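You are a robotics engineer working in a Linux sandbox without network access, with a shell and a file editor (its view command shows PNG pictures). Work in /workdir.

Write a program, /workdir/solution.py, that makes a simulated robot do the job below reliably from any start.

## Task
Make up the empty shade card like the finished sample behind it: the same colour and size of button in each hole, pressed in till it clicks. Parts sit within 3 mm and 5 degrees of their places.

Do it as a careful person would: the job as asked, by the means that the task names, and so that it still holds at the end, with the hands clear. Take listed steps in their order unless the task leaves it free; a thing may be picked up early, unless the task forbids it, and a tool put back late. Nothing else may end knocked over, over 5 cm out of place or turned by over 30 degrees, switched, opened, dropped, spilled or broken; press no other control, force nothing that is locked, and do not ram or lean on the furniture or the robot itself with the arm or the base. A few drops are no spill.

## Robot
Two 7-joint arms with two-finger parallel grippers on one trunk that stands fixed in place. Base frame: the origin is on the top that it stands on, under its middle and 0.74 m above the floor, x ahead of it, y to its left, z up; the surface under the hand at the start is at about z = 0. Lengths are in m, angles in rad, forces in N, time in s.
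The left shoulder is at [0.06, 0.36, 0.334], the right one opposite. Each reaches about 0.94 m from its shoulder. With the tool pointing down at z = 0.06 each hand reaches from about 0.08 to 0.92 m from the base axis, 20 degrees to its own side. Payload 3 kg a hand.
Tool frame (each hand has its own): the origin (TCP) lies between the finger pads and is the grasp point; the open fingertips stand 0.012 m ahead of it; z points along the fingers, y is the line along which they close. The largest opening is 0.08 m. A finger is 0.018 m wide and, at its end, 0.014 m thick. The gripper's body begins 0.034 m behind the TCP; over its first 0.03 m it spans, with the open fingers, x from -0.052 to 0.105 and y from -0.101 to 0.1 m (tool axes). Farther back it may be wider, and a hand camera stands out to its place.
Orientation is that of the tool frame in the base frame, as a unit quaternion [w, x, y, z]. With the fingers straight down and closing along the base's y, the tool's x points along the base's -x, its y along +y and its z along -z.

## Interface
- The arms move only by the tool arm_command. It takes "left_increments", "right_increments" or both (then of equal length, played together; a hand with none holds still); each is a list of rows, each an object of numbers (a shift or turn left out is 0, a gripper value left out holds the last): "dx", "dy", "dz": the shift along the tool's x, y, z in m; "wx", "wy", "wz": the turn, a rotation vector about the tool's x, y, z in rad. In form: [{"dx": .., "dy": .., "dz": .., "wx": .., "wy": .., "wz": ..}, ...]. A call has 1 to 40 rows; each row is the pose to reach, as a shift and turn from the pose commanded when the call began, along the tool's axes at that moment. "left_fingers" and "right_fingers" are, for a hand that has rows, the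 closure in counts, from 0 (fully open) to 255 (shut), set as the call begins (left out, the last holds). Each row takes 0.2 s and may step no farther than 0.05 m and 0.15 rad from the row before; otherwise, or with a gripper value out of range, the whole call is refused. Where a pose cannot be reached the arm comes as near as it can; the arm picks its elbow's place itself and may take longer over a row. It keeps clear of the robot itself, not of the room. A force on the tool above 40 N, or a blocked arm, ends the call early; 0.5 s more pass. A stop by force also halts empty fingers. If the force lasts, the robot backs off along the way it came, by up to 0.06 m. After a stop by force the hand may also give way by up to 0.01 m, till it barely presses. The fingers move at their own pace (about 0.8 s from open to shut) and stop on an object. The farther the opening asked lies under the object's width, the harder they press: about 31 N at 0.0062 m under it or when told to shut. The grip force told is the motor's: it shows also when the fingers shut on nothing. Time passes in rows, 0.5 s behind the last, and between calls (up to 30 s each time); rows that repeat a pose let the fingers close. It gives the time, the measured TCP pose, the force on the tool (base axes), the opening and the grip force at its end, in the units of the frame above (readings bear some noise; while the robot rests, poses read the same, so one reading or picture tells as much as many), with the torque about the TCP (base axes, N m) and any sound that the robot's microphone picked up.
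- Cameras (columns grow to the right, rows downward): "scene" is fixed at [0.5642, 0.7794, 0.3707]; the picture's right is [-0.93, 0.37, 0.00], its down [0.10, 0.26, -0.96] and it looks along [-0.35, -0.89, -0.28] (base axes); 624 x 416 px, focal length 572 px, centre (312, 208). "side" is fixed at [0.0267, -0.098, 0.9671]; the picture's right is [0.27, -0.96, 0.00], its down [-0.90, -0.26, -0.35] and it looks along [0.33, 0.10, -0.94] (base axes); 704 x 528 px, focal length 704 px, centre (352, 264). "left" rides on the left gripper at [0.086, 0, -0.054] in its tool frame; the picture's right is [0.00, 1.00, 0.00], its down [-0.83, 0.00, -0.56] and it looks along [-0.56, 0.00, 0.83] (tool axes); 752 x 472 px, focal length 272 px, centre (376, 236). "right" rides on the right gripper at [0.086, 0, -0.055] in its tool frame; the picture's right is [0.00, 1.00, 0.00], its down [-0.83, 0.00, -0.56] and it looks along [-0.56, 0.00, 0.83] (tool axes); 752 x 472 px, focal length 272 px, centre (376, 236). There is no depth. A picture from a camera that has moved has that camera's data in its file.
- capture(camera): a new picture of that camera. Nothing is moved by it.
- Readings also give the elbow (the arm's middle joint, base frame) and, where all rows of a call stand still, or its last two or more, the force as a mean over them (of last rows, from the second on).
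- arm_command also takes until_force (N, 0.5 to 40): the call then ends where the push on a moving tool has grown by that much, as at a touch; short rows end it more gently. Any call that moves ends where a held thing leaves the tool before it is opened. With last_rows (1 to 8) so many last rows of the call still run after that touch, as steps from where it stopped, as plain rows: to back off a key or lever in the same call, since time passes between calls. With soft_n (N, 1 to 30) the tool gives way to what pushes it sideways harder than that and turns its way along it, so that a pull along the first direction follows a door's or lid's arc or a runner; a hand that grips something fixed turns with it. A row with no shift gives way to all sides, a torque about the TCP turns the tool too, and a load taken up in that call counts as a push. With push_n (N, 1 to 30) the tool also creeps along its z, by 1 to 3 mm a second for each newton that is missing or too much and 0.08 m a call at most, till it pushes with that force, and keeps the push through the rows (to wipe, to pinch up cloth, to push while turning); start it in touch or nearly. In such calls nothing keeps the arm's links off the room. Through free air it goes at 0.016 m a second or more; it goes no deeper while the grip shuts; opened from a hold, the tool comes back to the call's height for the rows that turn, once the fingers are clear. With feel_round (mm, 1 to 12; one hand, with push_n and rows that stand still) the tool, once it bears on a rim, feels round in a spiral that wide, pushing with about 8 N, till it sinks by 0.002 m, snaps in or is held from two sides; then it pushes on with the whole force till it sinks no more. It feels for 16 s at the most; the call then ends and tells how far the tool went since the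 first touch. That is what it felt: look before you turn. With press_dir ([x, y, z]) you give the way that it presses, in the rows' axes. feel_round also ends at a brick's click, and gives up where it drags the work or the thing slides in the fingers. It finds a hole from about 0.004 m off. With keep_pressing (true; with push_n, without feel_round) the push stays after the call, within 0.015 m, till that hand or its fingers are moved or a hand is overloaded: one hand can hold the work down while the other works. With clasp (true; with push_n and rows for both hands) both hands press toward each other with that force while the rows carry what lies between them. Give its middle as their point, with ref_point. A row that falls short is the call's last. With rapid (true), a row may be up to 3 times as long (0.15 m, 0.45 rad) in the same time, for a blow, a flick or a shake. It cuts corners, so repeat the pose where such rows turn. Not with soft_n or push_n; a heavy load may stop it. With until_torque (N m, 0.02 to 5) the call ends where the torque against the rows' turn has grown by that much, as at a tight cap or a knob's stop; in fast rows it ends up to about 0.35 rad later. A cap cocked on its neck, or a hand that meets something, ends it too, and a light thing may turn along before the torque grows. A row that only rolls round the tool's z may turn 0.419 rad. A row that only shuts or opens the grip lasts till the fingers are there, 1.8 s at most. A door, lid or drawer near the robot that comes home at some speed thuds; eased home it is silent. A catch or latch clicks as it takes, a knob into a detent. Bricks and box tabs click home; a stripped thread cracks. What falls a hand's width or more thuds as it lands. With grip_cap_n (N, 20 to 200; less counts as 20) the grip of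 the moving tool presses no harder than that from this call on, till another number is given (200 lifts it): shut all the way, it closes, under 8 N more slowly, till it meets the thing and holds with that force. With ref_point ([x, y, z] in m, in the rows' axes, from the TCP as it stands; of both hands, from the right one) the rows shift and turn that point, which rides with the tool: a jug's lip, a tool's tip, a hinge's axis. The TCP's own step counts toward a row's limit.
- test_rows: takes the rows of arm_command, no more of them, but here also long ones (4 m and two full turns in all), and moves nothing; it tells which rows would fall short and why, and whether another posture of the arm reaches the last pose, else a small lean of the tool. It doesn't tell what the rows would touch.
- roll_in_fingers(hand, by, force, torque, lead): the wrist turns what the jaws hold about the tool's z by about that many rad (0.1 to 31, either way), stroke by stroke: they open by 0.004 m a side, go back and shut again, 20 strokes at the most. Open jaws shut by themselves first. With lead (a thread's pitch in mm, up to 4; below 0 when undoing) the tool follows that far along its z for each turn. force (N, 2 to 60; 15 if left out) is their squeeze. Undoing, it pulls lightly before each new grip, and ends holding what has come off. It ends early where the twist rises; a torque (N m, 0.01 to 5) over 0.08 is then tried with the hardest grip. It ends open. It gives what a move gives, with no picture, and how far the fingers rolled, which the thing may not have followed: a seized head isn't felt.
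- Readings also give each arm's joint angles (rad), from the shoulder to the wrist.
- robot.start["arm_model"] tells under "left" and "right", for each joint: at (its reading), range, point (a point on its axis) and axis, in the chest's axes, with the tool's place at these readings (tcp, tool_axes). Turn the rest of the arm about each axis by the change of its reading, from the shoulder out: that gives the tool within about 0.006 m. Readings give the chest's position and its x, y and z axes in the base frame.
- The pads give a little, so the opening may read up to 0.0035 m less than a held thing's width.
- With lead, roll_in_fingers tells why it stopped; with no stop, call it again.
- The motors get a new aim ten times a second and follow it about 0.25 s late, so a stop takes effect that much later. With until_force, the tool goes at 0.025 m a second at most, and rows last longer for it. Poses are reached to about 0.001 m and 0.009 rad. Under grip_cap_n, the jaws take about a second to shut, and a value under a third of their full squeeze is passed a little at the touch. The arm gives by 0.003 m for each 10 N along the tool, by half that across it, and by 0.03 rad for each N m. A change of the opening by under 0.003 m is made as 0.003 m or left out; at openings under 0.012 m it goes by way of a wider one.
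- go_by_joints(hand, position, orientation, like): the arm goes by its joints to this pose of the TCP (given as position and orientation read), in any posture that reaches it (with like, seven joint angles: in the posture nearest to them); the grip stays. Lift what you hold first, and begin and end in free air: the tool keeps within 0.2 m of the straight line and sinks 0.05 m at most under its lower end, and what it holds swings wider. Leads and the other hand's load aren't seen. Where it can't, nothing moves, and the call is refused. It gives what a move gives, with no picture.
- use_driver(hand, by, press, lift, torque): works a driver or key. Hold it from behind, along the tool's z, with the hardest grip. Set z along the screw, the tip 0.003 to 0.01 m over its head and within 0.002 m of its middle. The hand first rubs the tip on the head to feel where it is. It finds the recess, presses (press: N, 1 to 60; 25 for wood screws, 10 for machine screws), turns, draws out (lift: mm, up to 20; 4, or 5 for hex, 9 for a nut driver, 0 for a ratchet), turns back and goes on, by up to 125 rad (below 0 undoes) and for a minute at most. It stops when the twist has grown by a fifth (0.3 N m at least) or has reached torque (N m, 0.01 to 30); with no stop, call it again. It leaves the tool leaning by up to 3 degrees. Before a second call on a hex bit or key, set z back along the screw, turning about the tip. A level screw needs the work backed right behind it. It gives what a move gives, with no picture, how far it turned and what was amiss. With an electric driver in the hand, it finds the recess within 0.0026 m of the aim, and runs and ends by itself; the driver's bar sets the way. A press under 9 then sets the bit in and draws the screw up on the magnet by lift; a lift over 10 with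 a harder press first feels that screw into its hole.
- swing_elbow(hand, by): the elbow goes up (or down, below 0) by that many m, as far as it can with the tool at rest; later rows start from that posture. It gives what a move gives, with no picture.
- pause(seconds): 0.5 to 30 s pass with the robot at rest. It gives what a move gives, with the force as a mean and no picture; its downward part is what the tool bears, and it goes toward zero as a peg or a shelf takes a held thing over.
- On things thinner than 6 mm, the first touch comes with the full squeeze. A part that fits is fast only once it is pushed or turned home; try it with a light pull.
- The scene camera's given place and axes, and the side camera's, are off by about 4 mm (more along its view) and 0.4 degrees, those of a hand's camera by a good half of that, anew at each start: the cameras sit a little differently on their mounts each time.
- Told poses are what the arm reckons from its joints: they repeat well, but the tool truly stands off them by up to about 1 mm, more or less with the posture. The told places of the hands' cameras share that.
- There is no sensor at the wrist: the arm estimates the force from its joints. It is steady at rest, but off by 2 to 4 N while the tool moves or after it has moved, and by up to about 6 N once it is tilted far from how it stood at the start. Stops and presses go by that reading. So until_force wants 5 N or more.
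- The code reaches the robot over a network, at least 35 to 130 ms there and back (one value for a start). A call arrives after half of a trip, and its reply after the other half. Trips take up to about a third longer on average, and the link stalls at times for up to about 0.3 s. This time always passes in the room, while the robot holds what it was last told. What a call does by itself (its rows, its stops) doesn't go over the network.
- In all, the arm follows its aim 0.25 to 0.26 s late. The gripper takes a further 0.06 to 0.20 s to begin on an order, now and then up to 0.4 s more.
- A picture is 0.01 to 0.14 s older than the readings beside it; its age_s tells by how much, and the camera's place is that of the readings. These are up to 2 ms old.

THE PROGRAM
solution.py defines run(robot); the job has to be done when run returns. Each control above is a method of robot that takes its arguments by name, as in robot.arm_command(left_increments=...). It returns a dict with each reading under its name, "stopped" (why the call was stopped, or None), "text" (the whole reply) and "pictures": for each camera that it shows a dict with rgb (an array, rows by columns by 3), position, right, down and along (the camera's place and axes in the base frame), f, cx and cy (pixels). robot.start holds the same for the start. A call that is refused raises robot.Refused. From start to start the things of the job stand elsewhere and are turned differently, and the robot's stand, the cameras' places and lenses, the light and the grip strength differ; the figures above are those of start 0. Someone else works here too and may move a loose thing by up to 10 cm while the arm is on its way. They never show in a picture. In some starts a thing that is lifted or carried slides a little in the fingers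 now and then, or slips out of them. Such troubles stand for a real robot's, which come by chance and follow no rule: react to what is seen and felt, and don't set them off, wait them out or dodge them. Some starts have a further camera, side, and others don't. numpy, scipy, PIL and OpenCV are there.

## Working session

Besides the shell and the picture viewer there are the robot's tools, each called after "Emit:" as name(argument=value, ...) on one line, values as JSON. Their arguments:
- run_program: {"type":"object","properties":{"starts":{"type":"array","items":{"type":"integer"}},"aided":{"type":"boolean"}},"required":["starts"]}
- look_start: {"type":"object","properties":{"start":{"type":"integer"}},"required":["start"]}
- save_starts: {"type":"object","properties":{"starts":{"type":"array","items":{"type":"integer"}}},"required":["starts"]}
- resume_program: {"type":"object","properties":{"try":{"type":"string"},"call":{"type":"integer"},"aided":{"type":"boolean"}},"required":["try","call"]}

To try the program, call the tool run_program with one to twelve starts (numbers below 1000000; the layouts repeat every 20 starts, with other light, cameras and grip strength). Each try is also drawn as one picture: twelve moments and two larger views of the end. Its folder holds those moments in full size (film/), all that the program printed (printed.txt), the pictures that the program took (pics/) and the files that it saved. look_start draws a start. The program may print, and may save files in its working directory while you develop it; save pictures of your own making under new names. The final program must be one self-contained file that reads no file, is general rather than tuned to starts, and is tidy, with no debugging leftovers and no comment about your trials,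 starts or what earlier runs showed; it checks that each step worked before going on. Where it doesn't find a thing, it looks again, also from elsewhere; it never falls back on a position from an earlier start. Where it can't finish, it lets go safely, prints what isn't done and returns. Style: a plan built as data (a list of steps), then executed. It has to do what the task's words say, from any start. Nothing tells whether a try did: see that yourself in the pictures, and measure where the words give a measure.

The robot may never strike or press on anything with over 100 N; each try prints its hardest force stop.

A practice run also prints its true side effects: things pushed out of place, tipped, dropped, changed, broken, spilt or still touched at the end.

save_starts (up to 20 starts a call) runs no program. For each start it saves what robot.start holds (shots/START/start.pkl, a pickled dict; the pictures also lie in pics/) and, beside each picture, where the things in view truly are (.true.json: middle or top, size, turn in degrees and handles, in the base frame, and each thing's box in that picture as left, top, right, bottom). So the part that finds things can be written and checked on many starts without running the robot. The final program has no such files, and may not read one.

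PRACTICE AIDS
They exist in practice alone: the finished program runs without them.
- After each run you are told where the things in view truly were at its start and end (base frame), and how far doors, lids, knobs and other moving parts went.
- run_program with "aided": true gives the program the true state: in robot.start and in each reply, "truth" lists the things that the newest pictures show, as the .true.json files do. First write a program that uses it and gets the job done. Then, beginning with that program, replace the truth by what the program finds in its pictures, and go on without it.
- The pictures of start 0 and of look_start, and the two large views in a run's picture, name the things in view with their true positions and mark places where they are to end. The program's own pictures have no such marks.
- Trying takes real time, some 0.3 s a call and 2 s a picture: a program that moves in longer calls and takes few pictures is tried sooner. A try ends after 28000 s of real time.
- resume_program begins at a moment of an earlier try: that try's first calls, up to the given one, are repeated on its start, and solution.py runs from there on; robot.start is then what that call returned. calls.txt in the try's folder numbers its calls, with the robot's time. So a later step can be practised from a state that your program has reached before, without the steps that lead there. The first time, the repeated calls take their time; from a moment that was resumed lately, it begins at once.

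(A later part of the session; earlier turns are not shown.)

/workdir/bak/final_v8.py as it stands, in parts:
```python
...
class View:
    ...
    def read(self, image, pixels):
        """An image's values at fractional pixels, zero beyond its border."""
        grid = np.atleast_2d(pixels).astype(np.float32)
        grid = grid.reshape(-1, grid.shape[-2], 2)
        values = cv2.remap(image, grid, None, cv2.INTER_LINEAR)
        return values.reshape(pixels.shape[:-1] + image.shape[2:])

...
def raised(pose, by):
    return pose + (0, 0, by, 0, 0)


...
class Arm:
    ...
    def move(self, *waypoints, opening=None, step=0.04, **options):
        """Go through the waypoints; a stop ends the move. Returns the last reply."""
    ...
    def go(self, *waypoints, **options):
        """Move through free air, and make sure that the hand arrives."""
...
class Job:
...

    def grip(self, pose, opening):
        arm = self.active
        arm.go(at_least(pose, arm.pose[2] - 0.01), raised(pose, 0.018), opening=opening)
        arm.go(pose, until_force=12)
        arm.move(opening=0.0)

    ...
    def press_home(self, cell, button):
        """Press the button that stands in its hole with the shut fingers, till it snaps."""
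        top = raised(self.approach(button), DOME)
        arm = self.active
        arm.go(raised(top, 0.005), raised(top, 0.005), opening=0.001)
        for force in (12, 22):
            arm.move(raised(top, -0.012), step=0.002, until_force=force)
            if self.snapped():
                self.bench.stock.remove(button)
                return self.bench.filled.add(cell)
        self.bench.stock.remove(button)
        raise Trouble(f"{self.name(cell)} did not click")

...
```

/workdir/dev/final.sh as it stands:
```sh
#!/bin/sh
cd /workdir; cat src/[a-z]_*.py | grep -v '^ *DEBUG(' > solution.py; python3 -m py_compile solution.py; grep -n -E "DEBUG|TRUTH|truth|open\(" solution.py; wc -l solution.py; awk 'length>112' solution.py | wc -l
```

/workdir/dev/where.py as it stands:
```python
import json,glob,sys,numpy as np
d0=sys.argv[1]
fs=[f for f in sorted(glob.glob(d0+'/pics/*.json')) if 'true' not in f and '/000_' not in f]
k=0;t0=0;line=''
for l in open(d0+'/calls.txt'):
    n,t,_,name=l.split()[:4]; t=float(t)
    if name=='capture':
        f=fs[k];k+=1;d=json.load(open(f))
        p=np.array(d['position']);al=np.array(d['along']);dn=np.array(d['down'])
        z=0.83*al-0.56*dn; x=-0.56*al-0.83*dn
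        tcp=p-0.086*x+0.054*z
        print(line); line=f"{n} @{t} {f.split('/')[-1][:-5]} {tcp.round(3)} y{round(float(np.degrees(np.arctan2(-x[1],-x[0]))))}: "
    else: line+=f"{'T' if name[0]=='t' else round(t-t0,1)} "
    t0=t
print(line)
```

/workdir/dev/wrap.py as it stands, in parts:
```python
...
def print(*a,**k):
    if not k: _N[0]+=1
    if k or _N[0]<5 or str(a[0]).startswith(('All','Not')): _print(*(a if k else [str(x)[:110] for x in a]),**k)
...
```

Emit:
resume_program(try="030_start5047", call=212, aided=true)

```text
start 5047: the program ran to its end; ended at 228 s after 1 calls; force stops 1, the hardest at 40 N; side effects: shade block is still touched; picture: runs/033_start5047/film.png
truly, at the start (base frame, m): empty shade card middle [0.297, -0.054, 0.007], turned -85.0 degrees; large teal button middle [0.327, 0.212, 0.014], turned 76.0 degrees; medium orange button middle [0.381, 0.198, 0.014], turned 76.0 degrees; large purple button middle [0.436, 0.184, 0.014], turned 76.0 degrees; small purple button middle [0.49, 0.17, 0.014], turned 76.0 degrees; medium pink button middle [0.313, 0.156, 0.014], turned 76.0 degrees; large pink button middle [0.421, 0.128, 0.014], turned 76.0 degrees; medium purple button middle [0.475, 0.114, 0.014], turned 76.0 degrees; medium teal button middle [0.168, -0.234, 0.014], turned 90.0 degrees; small pink button middle [0.336, -0.234, 0.014], turned 90.0 degrees; small teal button middle [0.167, -0.292, 0.014], turned 90.0 degrees; large orange button middle [0.223, -0.292, 0.014], turned 90.0 degrees; small orange button middle [0.279, -0.292, 0.014], turned 90.0 degrees; orange button pot middle [0.455, -0.39, 0.021], turned -90.0 degrees; finished sample card middle [0.553, -0.086, 0.091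], turned -90.0 degrees; teal button pot middle [0.37, -0.39, 0.021], turned -90.0 degrees
truly, at the end (base frame, m): empty shade card middle [0.229, -0.041, 0.007], turned -90.0 degrees; large teal button middle [0.327, 0.212, 0.014], turned 76.0 degrees; medium orange button middle [0.212, -0.119, 0.016], turned 50.0 degrees; large purple button middle [0.165, -0.071, 0.016], turned 27.0 degrees; small purple button middle [0.259, -0.071, 0.016], turned 31.0 degrees; medium pink button middle [0.211, 0.025, 0.016], turned -30.0 degrees; large pink button middle [0.421, 0.128, 0.014], turned 76.0 degrees; medium purple button middle [0.212, -0.071, 0.016], turned 47.0 degrees; medium teal button middle [0.211, -0.023, 0.016], turned 69.0 degrees; small pink button middle [0.258, 0.025, 0.016], turned 87.0 degrees; small teal button middle [0.168, -0.292, 0.014], turned 90.0 degrees; large orange button middle [0.165, -0.119, 0.016], turned 160.0 degrees; small orange button middle [0.259, -0.119, 0.016], turned 89.0 degrees; button block middle [0.401, 0.163, 0.006], turned -104.0 degrees; medium black button middle [0.367, 0.142, 0.014], turned 76.0 degrees; finished sample card middle [0.553, -0.086, 0.091], turned -90.0 degrees
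t: 228.1
left_position: [0.4216, 0.1269, 0.0244]
left_orientation: [0.0, 0.283, 0.959, 0.0]
left_contact_force: [1.6, -1.0, 0.0]
left_ft_torque: [0.23, 0.24, 0.01]
left_width: 0.042
left_gripper_force: 0.0
left_joint angles: [0.086, 0.431, 0.358, 2.545, -0.663, 0.239, 0.487]
left_elbow: [0.2589, 0.3142, 0.5889]
right_position: [0.4202, -0.3796, 0.5598]
right_orientation: [0.001, 0.0, 1.0, 0.001]
right_contact_force: [0.2, 0.1, -0.6]
right_ft_torque: [0.06, 0.02, -0.05]
right_width: 0.0801
right_gripper_force: 0.1
right_joint angles: [-0.585, -0.621, 0.342, 2.03, 0.201, 1.7, -0.276]
right_elbow: [-0.0249, -0.2699, 0.636]
left joints allow a turn about the tool's z of: [4.538, -2.967]
chest position: [-0.0, 0.0, 0.3339]
chest axes: [[1.0, 0.0, 0.0], [0.0, 1.0, 0.0], [0.0, 0.0, 1.0]]
stops so far: 1, the hardest at 40 N
stopped in row 1 (left hand): the force on the tool passed its limit at 40 N (the readings are from after the stop); the commanded pose is now the measured one
large pink button [0.421, 0.128, 0.014] 0
medium purple button [0.212, -0.071, 0.016] 0
large pink button [0.421, 0.128, 0.014] 0
medium purple button [0.212, -0.071, 0.016] 0
```

```bash
cd /workdir && python3 dev/where.py runs/029_start5037 | sed -n 14,60p; grep -n "40 N" runs/*/debug.txt | cut -c1-220
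```

```text
42 @45.1 049_left [0.352 0.13  0.06 ] y-38: 1.0 1.3 1.2 T 1.9 
48 @50.6 056_left [0.228 0.017 0.063] y-64: 1.0 2.3 1.2 T 0.8 2.2 
55 @58.5 064_left [0.368 0.187 0.06 ] y-29: 1.0 1.2 1.3 T 2.8 
61 @64.8 072_left [ 0.221 -0.078  0.062] y-53: 1.1 2.3 1.3 T 0.7 2.1 
68 @72.7 080_left [ 0.406 -0.275  0.06 ] y-61: 1.0 1.3 1.2 T 2.3 
74 @78.7 087_left [ 0.218 -0.125  0.062] y-55: 1.0 2.4 1.2 T 0.7 1.8 
81 @86.1 095_left [ 0.353 -0.216  0.06 ] y-63: 1.0 1.3 1.2 T 2.1 
87 @91.9 102_left [ 0.271 -0.034  0.061] y-62: 1.0 2.2 1.2 T 0.7 1.9 
94 @99.5 111_left [0.408 0.116 0.06 ] y-35: 1.0 1.2 1.3 T 2.3 
100 @105.4 118_left [ 0.269 -0.083  0.062] y-56: 1.1 2.3 1.3 T 0.8 2.4 
107 @113.7 126_left [0.311 0.202 0.06 ] y-32: T 4.3 
110 @118.6 130_left [ 0.464 -0.279  0.06 ] y-58: 1.8 1.2 1.3 1.2 T 0.7 4.1 
118 @129.3 139_left [0.313 0.2   0.06 ] y-32: 1.0 1.3 1.2 T 3.6 
124 @136.5 146_left [ 0.264 -0.129  0.062] y-59: 1.8 2.3 1.3 T 0.7 4.2 
131 @147.1 154_left [ 0.521 -0.222  0.061] y-51: 1.1 1.2 1.3 T 4.6 
137 @155.4 161_left [0.321 0.01  0.061] y-53: 1.1 2.2 1.3 T 0.8 2.3 
144 @163.6 169_left [ 0.35  -0.275  0.06 ] y-66: 1.0 1.4 1.2 T 2.1 
150 @169.5 176_left [ 0.318 -0.039  0.063] y-57: 1.2 2.4 1.2 T 0.8 2.0 
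157 @177.6 184_left [0.422 0.173 0.06 ] y-27: 1.0 1.3 1.2 T 2.4 
163 @183.6 190_left [ 0.315 -0.087  0.062] y-60: 1.1 2.2 1.3 T 0.7 2.3 
170 @191.7 198_left [ 0.463 -0.28   0.06 ] y-58: 1.2 1.3 1.2 T 2.1 
176 @197.7 205_left [ 0.313 -0.134  0.061] y-63: 1.1 2.4 1.2 T 2.7 2.7 2.7 T 2.7 
186 @213.7 216_right [0.259 0.215 0.059] y71: 1.0 1.2 1.3 T 2.3 
192 @219.7 223_right [ 0.226 -0.033  0.061] y55: 1.2 1.7 0.9 2.3 1.2 T 0.8 1.1 
201 @229.2 232_right [ 0.228 -0.032  0.063] y46: 1.0 1.6 T 0.7 1.7 
207 @234.6 239_right [0.244 0.16  0.061] y70: 1.0 1.3 1.2 T 1.7 
213 @240.0 245_right [0.278 0.012 0.063] y51: 1.0 2.2 1.2 T 0.8 2.3 
220 @247.6 253_right [0.402 0.129 0.261] y0: 1.4 T 2.5 2.7 
runs/009_start51/debug.txt:34:[85]    -> 110.7 stopped in row 1 (right hand): the force on the tool passed its limit at 40 N (the readings are from after the None
runs/009_start51/debug.txt:45:[99]    -> 128.7 stopped in row 2 (right hand): the force on the tool passed its limit at 40 N (the readings are from after the snap
runs/010_start65/debug.txt:52:[100]    -> 118.1 stopped in row 1 (left hand): the force on the tool passed its limit at 40 N (the readings are from after the  None
runs/010_start65/debug.txt:66:[121]    -> 142.1 stopped in row 6 (left hand): the force on the tool passed its limit at 40 N (the readings are from after the  snap
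runs/010_start69/debug.txt:69:[119]    -> 135.4 stopped in row 1 (left hand): the force on the tool passed its limit at 40 N (the readings are from after the  snap
runs/013_start81/debug.txt:348:[562]    -> 607.2 stopped in row 1 (right hand): the force on the tool passed its limit at 40 N (the readings are from after the None
runs/013_start93/debug.txt:48:[122]    -> 132.4 stopped in row 6 (right hand): the force on the tool passed its limit at 40 N (the readings are from after the snap
runs/016_start93/debug.txt:147:[275]    -> 330.3 stopped in row 6 (right hand): the force on the tool passed its limit at 40 N (the readings are from after the snap
runs/018_start217/debug.txt:122:[214]    -> 264.5 stopped in row 6 (right hand): the force on the tool passed its limit at 40 N (the readings are from after the snap
runs/019_start203/debug.txt:109:[202]    -> 228.7 stopped in row 6 (right hand): the force on the tool passed its limit at 40 N (the readings are from after the snap
runs/026_start314/debug.txt:53:[106]    -> 121.5 stopped in row 1 (left hand): the force on the tool passed its limit at 40 N (the readings are from after the  None
```

```bash
cd /workdir && python3 - <<'E'
import pickle,glob,numpy as np,os
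snapz=[];gripz=[];hard=[]
for f in sorted(glob.glob('runs/0[12]*/log.pkl')):
    n=int(f[5:8])
    if n<13: continue
    try: start,log=pickle.load(open(f,'rb'))
    except Exception as e: print(f,e); continue
    for i,(name,kw,rep) in enumerate(log):
        if name!='arm_command': continue
        h='left' if 'left_increments' in kw else 'right'
        z=rep[h+'_position'][2]; st=str(rep.get('stopped'))
        if '40 N' in st: print(f[5:-8],i+1,'uf',kw.get('until_force'),'z',round(z,4),'w',rep[h+'_width'],rep.get('heard'),np.round(rep[h+'_contact_force'],1),np.round(rep[h+'_orientation'],2))
        elif kw.get('until_force')==9 and rep.get('heard'): snapz.append(z)
        elif kw.get('until_force')==12 and len(kw[h+'_increments'])==1 and 0.023<z<0.0265: gripz.append(z)
print(len(snapz),np.percentile(snapz,[0,1,5,25,50,75,95]).round(4))
print(len(gripz),np.percentile(gripz,[0,1,5,25,50,75,95]).round(4))
E
```

```text
013_start81 562 uf None z 0.0263 w 0.033 None [-0.7  0.4  0.1] [ 0.   -0.48  0.88  0.  ]
013_start93 122 uf 12 z 0.0369 w 0.0 snap [ 0.4 -0.7  0.7] [ 0.   -0.54  0.84  0.  ]
016_start93 275 uf 12 z 0.0365 w 0.0 snap [ 0.4 -0.5  1.6] [-0.   -0.43  0.9   0.  ]
018_start217 214 uf 12 z 0.0379 w 0.0 snap [-0.4  0.2  0.5] [-0.   -0.37  0.93  0.  ]
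019_start203 202 uf 12 z 0.0368 w 0.0 snap [0.2 0.6 0.8] [-0.   -0.47  0.88  0.  ]
026_start314 106 uf None z 0.0262 w 0.0215 None [-1.4 -0.5 -0.1] [-0.    0.48  0.88  0.  ]
718 [0.0259 0.0262 0.0264 0.0267 0.027  0.0273 0.0283]
814 [0.0235 0.0241 0.0244 0.0247 0.025  0.0252 0.0256]
```

```bash
cd /workdir && python3 - <<'E'
import pickle,numpy as np
for f,a,b in (('026_start314',101,112),('013_start81',558,566),('019_start203',190,205)):
    start,log=pickle.load(open(f'runs/{f}/log.pkl','rb'))
    print(f)
    for i in range(a,b):
        name,kw,rep=log[i]
        if name!='arm_command': print(i+1,name); continue
        h='left' if 'left_increments' in kw else 'right'
        rows=kw[h+'_increments']
        print(i+1,rep['t'],'uf',kw.get('until_force'),'fing',kw.get(h+'_fingers'),len(rows),'dz',round(rows[-1]['dz'],4),rep[h+'_position'],'w',rep[h+'_width'],rep[h+'_gripper_force'],rep.get('heard'),np.round(rep[h+'_contact_force'],1),str(rep.get('stopped'))[:90])
E
```

```text
026_start314
102 117.2 uf None fing None 10 dz -0.0355 [0.2933, -0.0147, 0.0603] w 0.0166 37.1 None [-0.8 -2.4 -1.2] None
103 capture
104 118.3 uf None fing None 2 dz 0.0228 [0.2937, -0.015, 0.0378] w 0.0166 37.2 None [-2.1 -1.2 -0.4] None
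105 120.5 uf 9 fing None 9 dz 0.0171 [0.2938, -0.0156, 0.0262] w 0.0166 37.0 snap [ 0.5 -0.2  0. ] stopped in row 9 (left hand): the force on the tool changed by as much as was asked; the c
106 121.5 uf None fing 185 1 dz 0.0 [0.2938, -0.0156, 0.0262] w 0.0215 0.0 None [-1.4 -0.5 -0.1] stopped in row 1 (left hand): the force on the tool passed its limit at 40 N (the readings
107 test_rows
108 122.5 uf None fing None 1 dz -0.012 [0.294, -0.015, 0.0385] w 0.0215 0.0 None [-0.4 -2.4 -3. ] None
109 125.0 uf None fing 153 9 dz -0.0209 [0.3843, -0.3142, 0.059] w 0.0314 0.2 None [-0.2 -0.9  1.3] None
110 capture
111 126.1 uf None fing 153 2 dz 0.016 [0.3843, -0.3155, 0.0431] w 0.0314 0.1 None [-0.2 -1.1 -1.1] None
112 127.4 uf 12 fing None 1 dz 0.018 [0.3842, -0.3149, 0.0247] w 0.0314 0.2 None [-1.1 -1.  -0.4] None
013_start81
559 capture
560 603.9 uf None fing None 2 dz 0.0232 [0.2983, 0.0102, 0.0376] w 0.0271 23.6 None [-1.  -0.4  2. ] None
561 606.3 uf 9 fing None 9 dz 0.0168 [0.2986, 0.0105, 0.0262] w 0.0271 24.1 snap [0.1 0.  1. ] stopped in row 9 (right hand): the force on the tool changed by as much as was asked; the 
562 607.2 uf None fing 151 1 dz 0.0 [0.2985, 0.0101, 0.0263] w 0.033 0.1 None [-0.7  0.4  0.1] stopped in row 1 (right hand): the force on the tool passed its limit at 40 N (the reading
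563 test_rows
564 608.4 uf None fing None 1 dz -0.012 [0.2986, 0.0099, 0.0382] w 0.033 0.1 None [-0.1 -0.3 -0.6] None
565 610.2 uf None fing 137 6 dz -0.0207 [0.2573, 0.1914, 0.059] w 0.037 0.0 None [-0.1 -0.5  0.7] None
566 capture
019_start203
191 test_rows
192 219.4 uf None fing None 7 dz -0.0357 [0.3191, 0.0278, 0.0599] w 0.0218 22.7 None [0.1 1.3 0.8] None
193 capture
194 220.5 uf None fing None 2 dz 0.023 [0.3196, 0.0267, 0.0371] w 0.0218 23.1 None [-0.2  1.2 -0.3] None
195 222.8 uf 9 fing None 9 dz 0.0169 [0.3197, 0.0269, 0.0273] w 0.0218 22.9 None [-1.5  0.5  3.7] stopped in row 8 (right hand): the force on the tool changed by as much as was asked; the 
196 224.0 uf None fing 168 1 dz 0.0 [0.3192, 0.0269, 0.0264] w 0.0269 0.1 None [-0.7  1.   0.2] None
197 test_rows
198 225.0 uf None fing None 1 dz -0.0124 [0.32, 0.0265, 0.0383] w 0.0269 0.1 None [ 0.7  2.1 -0.6] None
199 226.0 uf None fing 156 2 dz -0.0231 [0.3187, 0.0271, 0.0619] w 0.031 0.1 None [-0.8  1.   0. ] None
200 capture
201 227.1 uf None fing 252 2 dz 0.019 [0.3192, 0.0271, 0.043] w 0.0 18.5 None [ 1.  -1.3  1. ] None
202 228.7 uf 12 fing None 9 dz 0.017 [0.3193, 0.0274, 0.0368] w 0.0 0.0 snap [0.2 0.6 0.8] stopped in row 6 (right hand): the force on the tool passed its limit at 40 N (the reading
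203 test_rows
204 229.7 uf None fing None 1 dz -0.012 [0.3191, 0.027, 0.0481] w 0.0 0.2 None [ 1.5  1.5 -1.7] None
205 232.3 uf None fing 153 10 dz -0.0105 [0.4527, -0.3028, 0.0594] w 0.032 0.2 None [ 1.   2.5 -1. ] None
```

```bash
cd /workdir && cat > solution.py <<'E'
def run(robot):
    for rows in ((0.015,0.017,0.018),(0.015,0.017,0.018),(0.0157,0.0177,0.0187),(0.0162,0.0182,0.0192)):
        z0=robot.arm_command(left_increments=[{"dz":0}])["left_position"][2]
        r=robot.arm_command(left_increments=[{"dz":d} for d in rows],until_force=12)
        print(z0,r["left_position"],r["left_contact_force"],str(r["stopped"])[:90])
        robot.arm_command(left_increments=[{"dz":-rows[-1]}])
E
```

```text
(no output)
```

Emit:
resume_program(try="030_start5054", call=77)

```text
start 5054: the program ran to its end; ended at 95 s after 12 calls; force stops 0; side effects: none; picture: runs/034_start5054/film.png
truly, at the start (base frame, m): empty shade card middle [0.266, -0.036, 0.007], turned -83.0 degrees; large teal button middle [0.119, 0.187, 0.014], turned 106.0 degrees; medium orange button middle [0.173, 0.203, 0.014], turned 106.0 degrees; large purple button middle [0.227, 0.218, 0.014], turned 106.0 degrees; small purple button middle [0.28, 0.234, 0.014], turned 106.0 degrees; medium pink button middle [0.136, 0.131, 0.014], turned 106.0 degrees; large pink button middle [0.243, 0.163, 0.014], turned 106.0 degrees; medium purple button middle [0.297, 0.179, 0.014], turned 106.0 degrees; medium teal button middle [0.282, -0.242, 0.014], turned 82.0 degrees; small pink button middle [0.448, -0.265, 0.014], turned 82.0 degrees; small teal button middle [0.274, -0.299, 0.014], turned 82.0 degrees; large orange button middle [0.329, -0.307, 0.014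], turned 82.0 degrees; small orange button middle [0.385, -0.315, 0.014], turned 82.0 degrees; finished sample card middle [0.529, -0.046, 0.091], turned -100.0 degrees; orange button pot middle [0.405, -0.39, 0.021], turned -90.0 degrees; leaflet middle [0.579, -0.58, 0.133], turned -90.0 degrees
truly, at the end (base frame, m): empty shade card middle [0.266, -0.035, 0.007], turned -83.0 degrees; large teal button middle [0.119, 0.187, 0.014], turned 106.0 degrees; medium orange button middle [0.173, 0.203, 0.014], turned 106.0 degrees; large purple button middle [0.227, 0.218, 0.014], turned 106.0 degrees; small purple button middle [0.28, 0.234, 0.014], turned 106.0 degrees; medium pink button middle [0.136, 0.131, 0.014], turned 106.0 degrees; large pink button middle [0.243, 0.163, 0.014], turned 106.0 degrees; medium purple button middle [0.297, 0.179, 0.014], turned 106.0 degrees; medium teal button middle [0.246, -0.02, 0.016], turned 88.0 degrees; small pink button middle [0.448, -0.265, 0.014], turned 82.0 degrees; small teal button middle [0.274, -0.299, 0.014], turned 82.0 degrees; large orange button middle [0.212, -0.121, 0.016], turned 86.0 degrees; small orange button middle [0.385, -0.315, 0.014], turned 82.0 degrees; button block middle [0.208, 0.183, 0.006], turned -74.0 degrees; medium black button middle [0.189, 0.147, 0.014], turned 106.0 degrees; finished sample card middle [0.529, -0.046, 0.091], turned -100.0 degrees
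0.0425 [0.2967, 0.1792, 0.025] [1.1, -0.1, 2.0] None
0.0424 [0.297, 0.1789, 0.0242] [1.0, -0.5, 1.6] None
0.0425 [0.297, 0.1787, 0.0242] [0.6, 0.4, 4.5] None
0.0423 [0.2973, 0.1792, 0.0243] [0.4, 0.0, 5.8] None
```

Emit:
resume_program(try="030_start5047", call=211)

```text
start 5047: the program ran to its end; ended at 239 s after 12 calls; force stops 0; side effects: none; picture: runs/035_start5047/film.png
truly, at the start (base frame, m): empty shade card middle [0.297, -0.054, 0.007], turned -85.0 degrees; large teal button middle [0.327, 0.212, 0.014], turned 76.0 degrees; medium orange button middle [0.381, 0.198, 0.014], turned 76.0 degrees; large purple button middle [0.436, 0.184, 0.014], turned 76.0 degrees; small purple button middle [0.49, 0.17, 0.014], turned 76.0 degrees; medium pink button middle [0.313, 0.156, 0.014], turned 76.0 degrees; large pink button middle [0.421, 0.128, 0.014], turned 76.0 degrees; medium purple button middle [0.475, 0.114, 0.014], turned 76.0 degrees; medium teal button middle [0.168, -0.234, 0.014], turned 90.0 degrees; small pink button middle [0.336, -0.234, 0.014], turned 90.0 degrees; small teal button middle [0.167, -0.292, 0.014], turned 90.0 degrees; large orange button middle [0.223, -0.292, 0.014], turned 90.0 degrees; small orange button middle [0.279, -0.292, 0.014], turned 90.0 degrees; orange button pot middle [0.455, -0.39, 0.021], turned -90.0 degrees; finished sample card middle [0.553, -0.086, 0.091], turned -90.0 degrees; teal button pot middle [0.37, -0.39, 0.021], turned -90.0 degrees
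truly, at the end (base frame, m): empty shade card middle [0.229, -0.041, 0.007], turned -90.0 degrees; large teal button middle [0.327, 0.212, 0.014], turned 76.0 degrees; medium orange button middle [0.212, -0.119, 0.016], turned 50.0 degrees; large purple button middle [0.165, -0.071, 0.016], turned 27.0 degrees; small purple button middle [0.259, -0.071, 0.016], turned 31.0 degrees; medium pink button middle [0.211, 0.025, 0.016], turned -30.0 degrees; large pink button middle [0.421, 0.128, 0.014], turned 76.0 degrees; medium purple button middle [0.212, -0.071, 0.016], turned 47.0 degrees; medium teal button middle [0.211, -0.023, 0.016], turned 69.0 degrees; small pink button middle [0.258, 0.025, 0.016], turned 87.0 degrees; small teal button middle [0.168, -0.292, 0.014], turned 90.0 degrees; large orange button middle [0.165, -0.119, 0.016], turned 160.0 degrees; small orange button middle [0.259, -0.119, 0.016], turned 89.0 degrees; button block middle [0.401, 0.163, 0.006], turned -104.0 degrees; medium black button middle [0.367, 0.142, 0.014], turned 76.0 degrees; finished sample card middle [0.553, -0.086, 0.091], turned -90.0 degrees
0.0427 [0.4213, 0.1273, 0.0243] [-0.3, 0.2, 1.0] None
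0.0424 [0.4217, 0.1273, 0.0245] [-1.1, 1.4, -0.4] None
0.0426 [0.4215, 0.1271, 0.0246] [0.3, 0.1, 1.8] None
0.0422 [0.4218, 0.1273, 0.0244] [-1.9, 1.2, 3.2] None
```

```bash
cd /workdir && cat > solution.py <<'E'
def run(robot):
    print([l for l in robot.start["text"].splitlines() if "stop" in l or "left_pos" in l or "left_width" in l])
    r=robot.arm_command(right_increments=[{"dz":0.001*k} for k in range(1,18)],until_force=12)
    print(r["right_position"],r["right_contact_force"],r.get("heard"),str(r["stopped"])[:90])
E
```

```text
(no output)
```

Emit:
resume_program(try="029_start5037", call=202)

```text
start 5037: the program ran to its end; ended at 233 s after 1 calls; force stops 0; side effects: shade teal large is still touched; picture: runs/036_start5037/film.png
truly, at the start (base frame, m): empty shade card middle [0.288, -0.051, 0.007], turned -94.0 degrees; large teal button middle [0.258, 0.216, 0.014], turned 76.0 degrees; medium orange button middle [0.313, 0.202, 0.014], turned 76.0 degrees; large purple button middle [0.367, 0.188, 0.014], turned 76.0 degrees; small purple button middle [0.421, 0.174, 0.014], turned 76.0 degrees; medium pink button middle [0.244, 0.16, 0.014], turned 76.0 degrees; large pink button middle [0.352, 0.132, 0.014], turned 76.0 degrees; medium purple button middle [0.407, 0.118, 0.014], turned 76.0 degrees; medium teal button middle [0.354, -0.215, 0.014], turned 88.0 degrees; small pink button middle [0.521, -0.222, 0.014], turned 88.0 degrees; small teal button middle [0.351, -0.273, 0.014], turned 88.0 degrees; large orange button middle [0.407, -0.276, 0.014], turned 88.0 degrees; small orange button middle [0.463, -0.278, 0.014], turned 88.0 degrees; orange button pot middle [0.455, -0.39, 0.021], turned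 -90.0 degrees; small black button middle [0.465, -0.22, 0.014], turned 88.0 degrees; button block middle [0.436, -0.248, 0.006], turned -92.0 degrees
truly, at the end (base frame, m): empty shade card middle [0.288, -0.053, 0.007], turned -94.0 degrees; large teal button middle [0.226, -0.03, 0.016], turned 59.0 degrees; medium orange button middle [0.266, -0.129, 0.016], turned 49.0 degrees; large purple button middle [0.222, -0.078, 0.016], turned 52.0 degrees; small purple button middle [0.316, -0.085, 0.016], turned 42.0 degrees; medium pink button middle [0.244, 0.16, 0.014], turned 75.0 degrees; large pink button middle [0.23, 0.018, 0.016], turned 50.0 degrees; medium purple button middle [0.269, -0.082, 0.016], turned 54.0 degrees; medium teal button middle [0.273, -0.034, 0.016], turned 89.0 degrees; small pink button middle [0.323, 0.011, 0.016], turned 86.0 degrees; small teal button middle [0.32, -0.037, 0.016], turned 95.0 degrees; large orange button middle [0.219, -0.126, 0.016], turned 94.0 degrees; small orange button middle [0.312, -0.133, 0.016], turned 82.0 degrees; medium black button middle [0.298, 0.146, 0.014], turned 75.0 degrees; button block middle [0.332, 0.166, 0.006], turned -105.0 degrees; large black button middle [0.409, -0.218, 0.014], turned 87.0 degrees
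['left_position: [0.4213, 0.379, 0.5604]', 'left_width: 0.0799']
[0.2271, -0.0322, 0.0371] [-0.4, 0.3, 1.3] snap stopped in row 9 (right hand): the force on the tool changed by as much as was asked; the
```

```bash
cd /workdir && python3 - <<'E'
import glob
n=0
for f in glob.glob('src/*.py'):
    s=open(f).read(); t=s
    t=t.replace('''    def grip(self, pose, opening):
        arm = self.active
''','''    def grip(self, pose, opening):
        """Come down, slowly where the fingertips may touch, and shut the fingers."""
        arm = self.active
''')
    t=t.replace('''        arm.go(pose, until_force=12)
        arm.move(opening=0.0)''','''        arm.go(raised(pose, 0.003), raised(pose, 0.001), pose, until_force=12)
        arm.move(opening=0.0)''')
    t=t.replace("arm.move(raised(top, -0.012), step=0.002, until_force=force)","arm.move(raised(top, -0.012), step=0.001, until_force=force)")
    if t!=s: open(f,'w').write(t)
E
sh dev/final.sh; diff bak/final_v8.py solution.py; mkdir -p bak/v9 && cp src/*.py bak/v9/ && cp solution.py bak/final_v9.py; md5sum solution.py
```

```text
1658 solution.py
0
1344a1345
>         """Come down, slowly where the fingertips may touch, and shut the fingers."""
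1347c1348
<         arm.go(pose, until_force=12)
---
>         arm.go(raised(pose, 0.003), raised(pose, 0.001), pose, until_force=12)
1555c1556
<             arm.move(raised(top, -0.012), step=0.002, until_force=force)
---
>             arm.move(raised(top, -0.012), step=0.001, until_force=force)
cb089eb98fa195afa529be903942c1d4  solution.py
```

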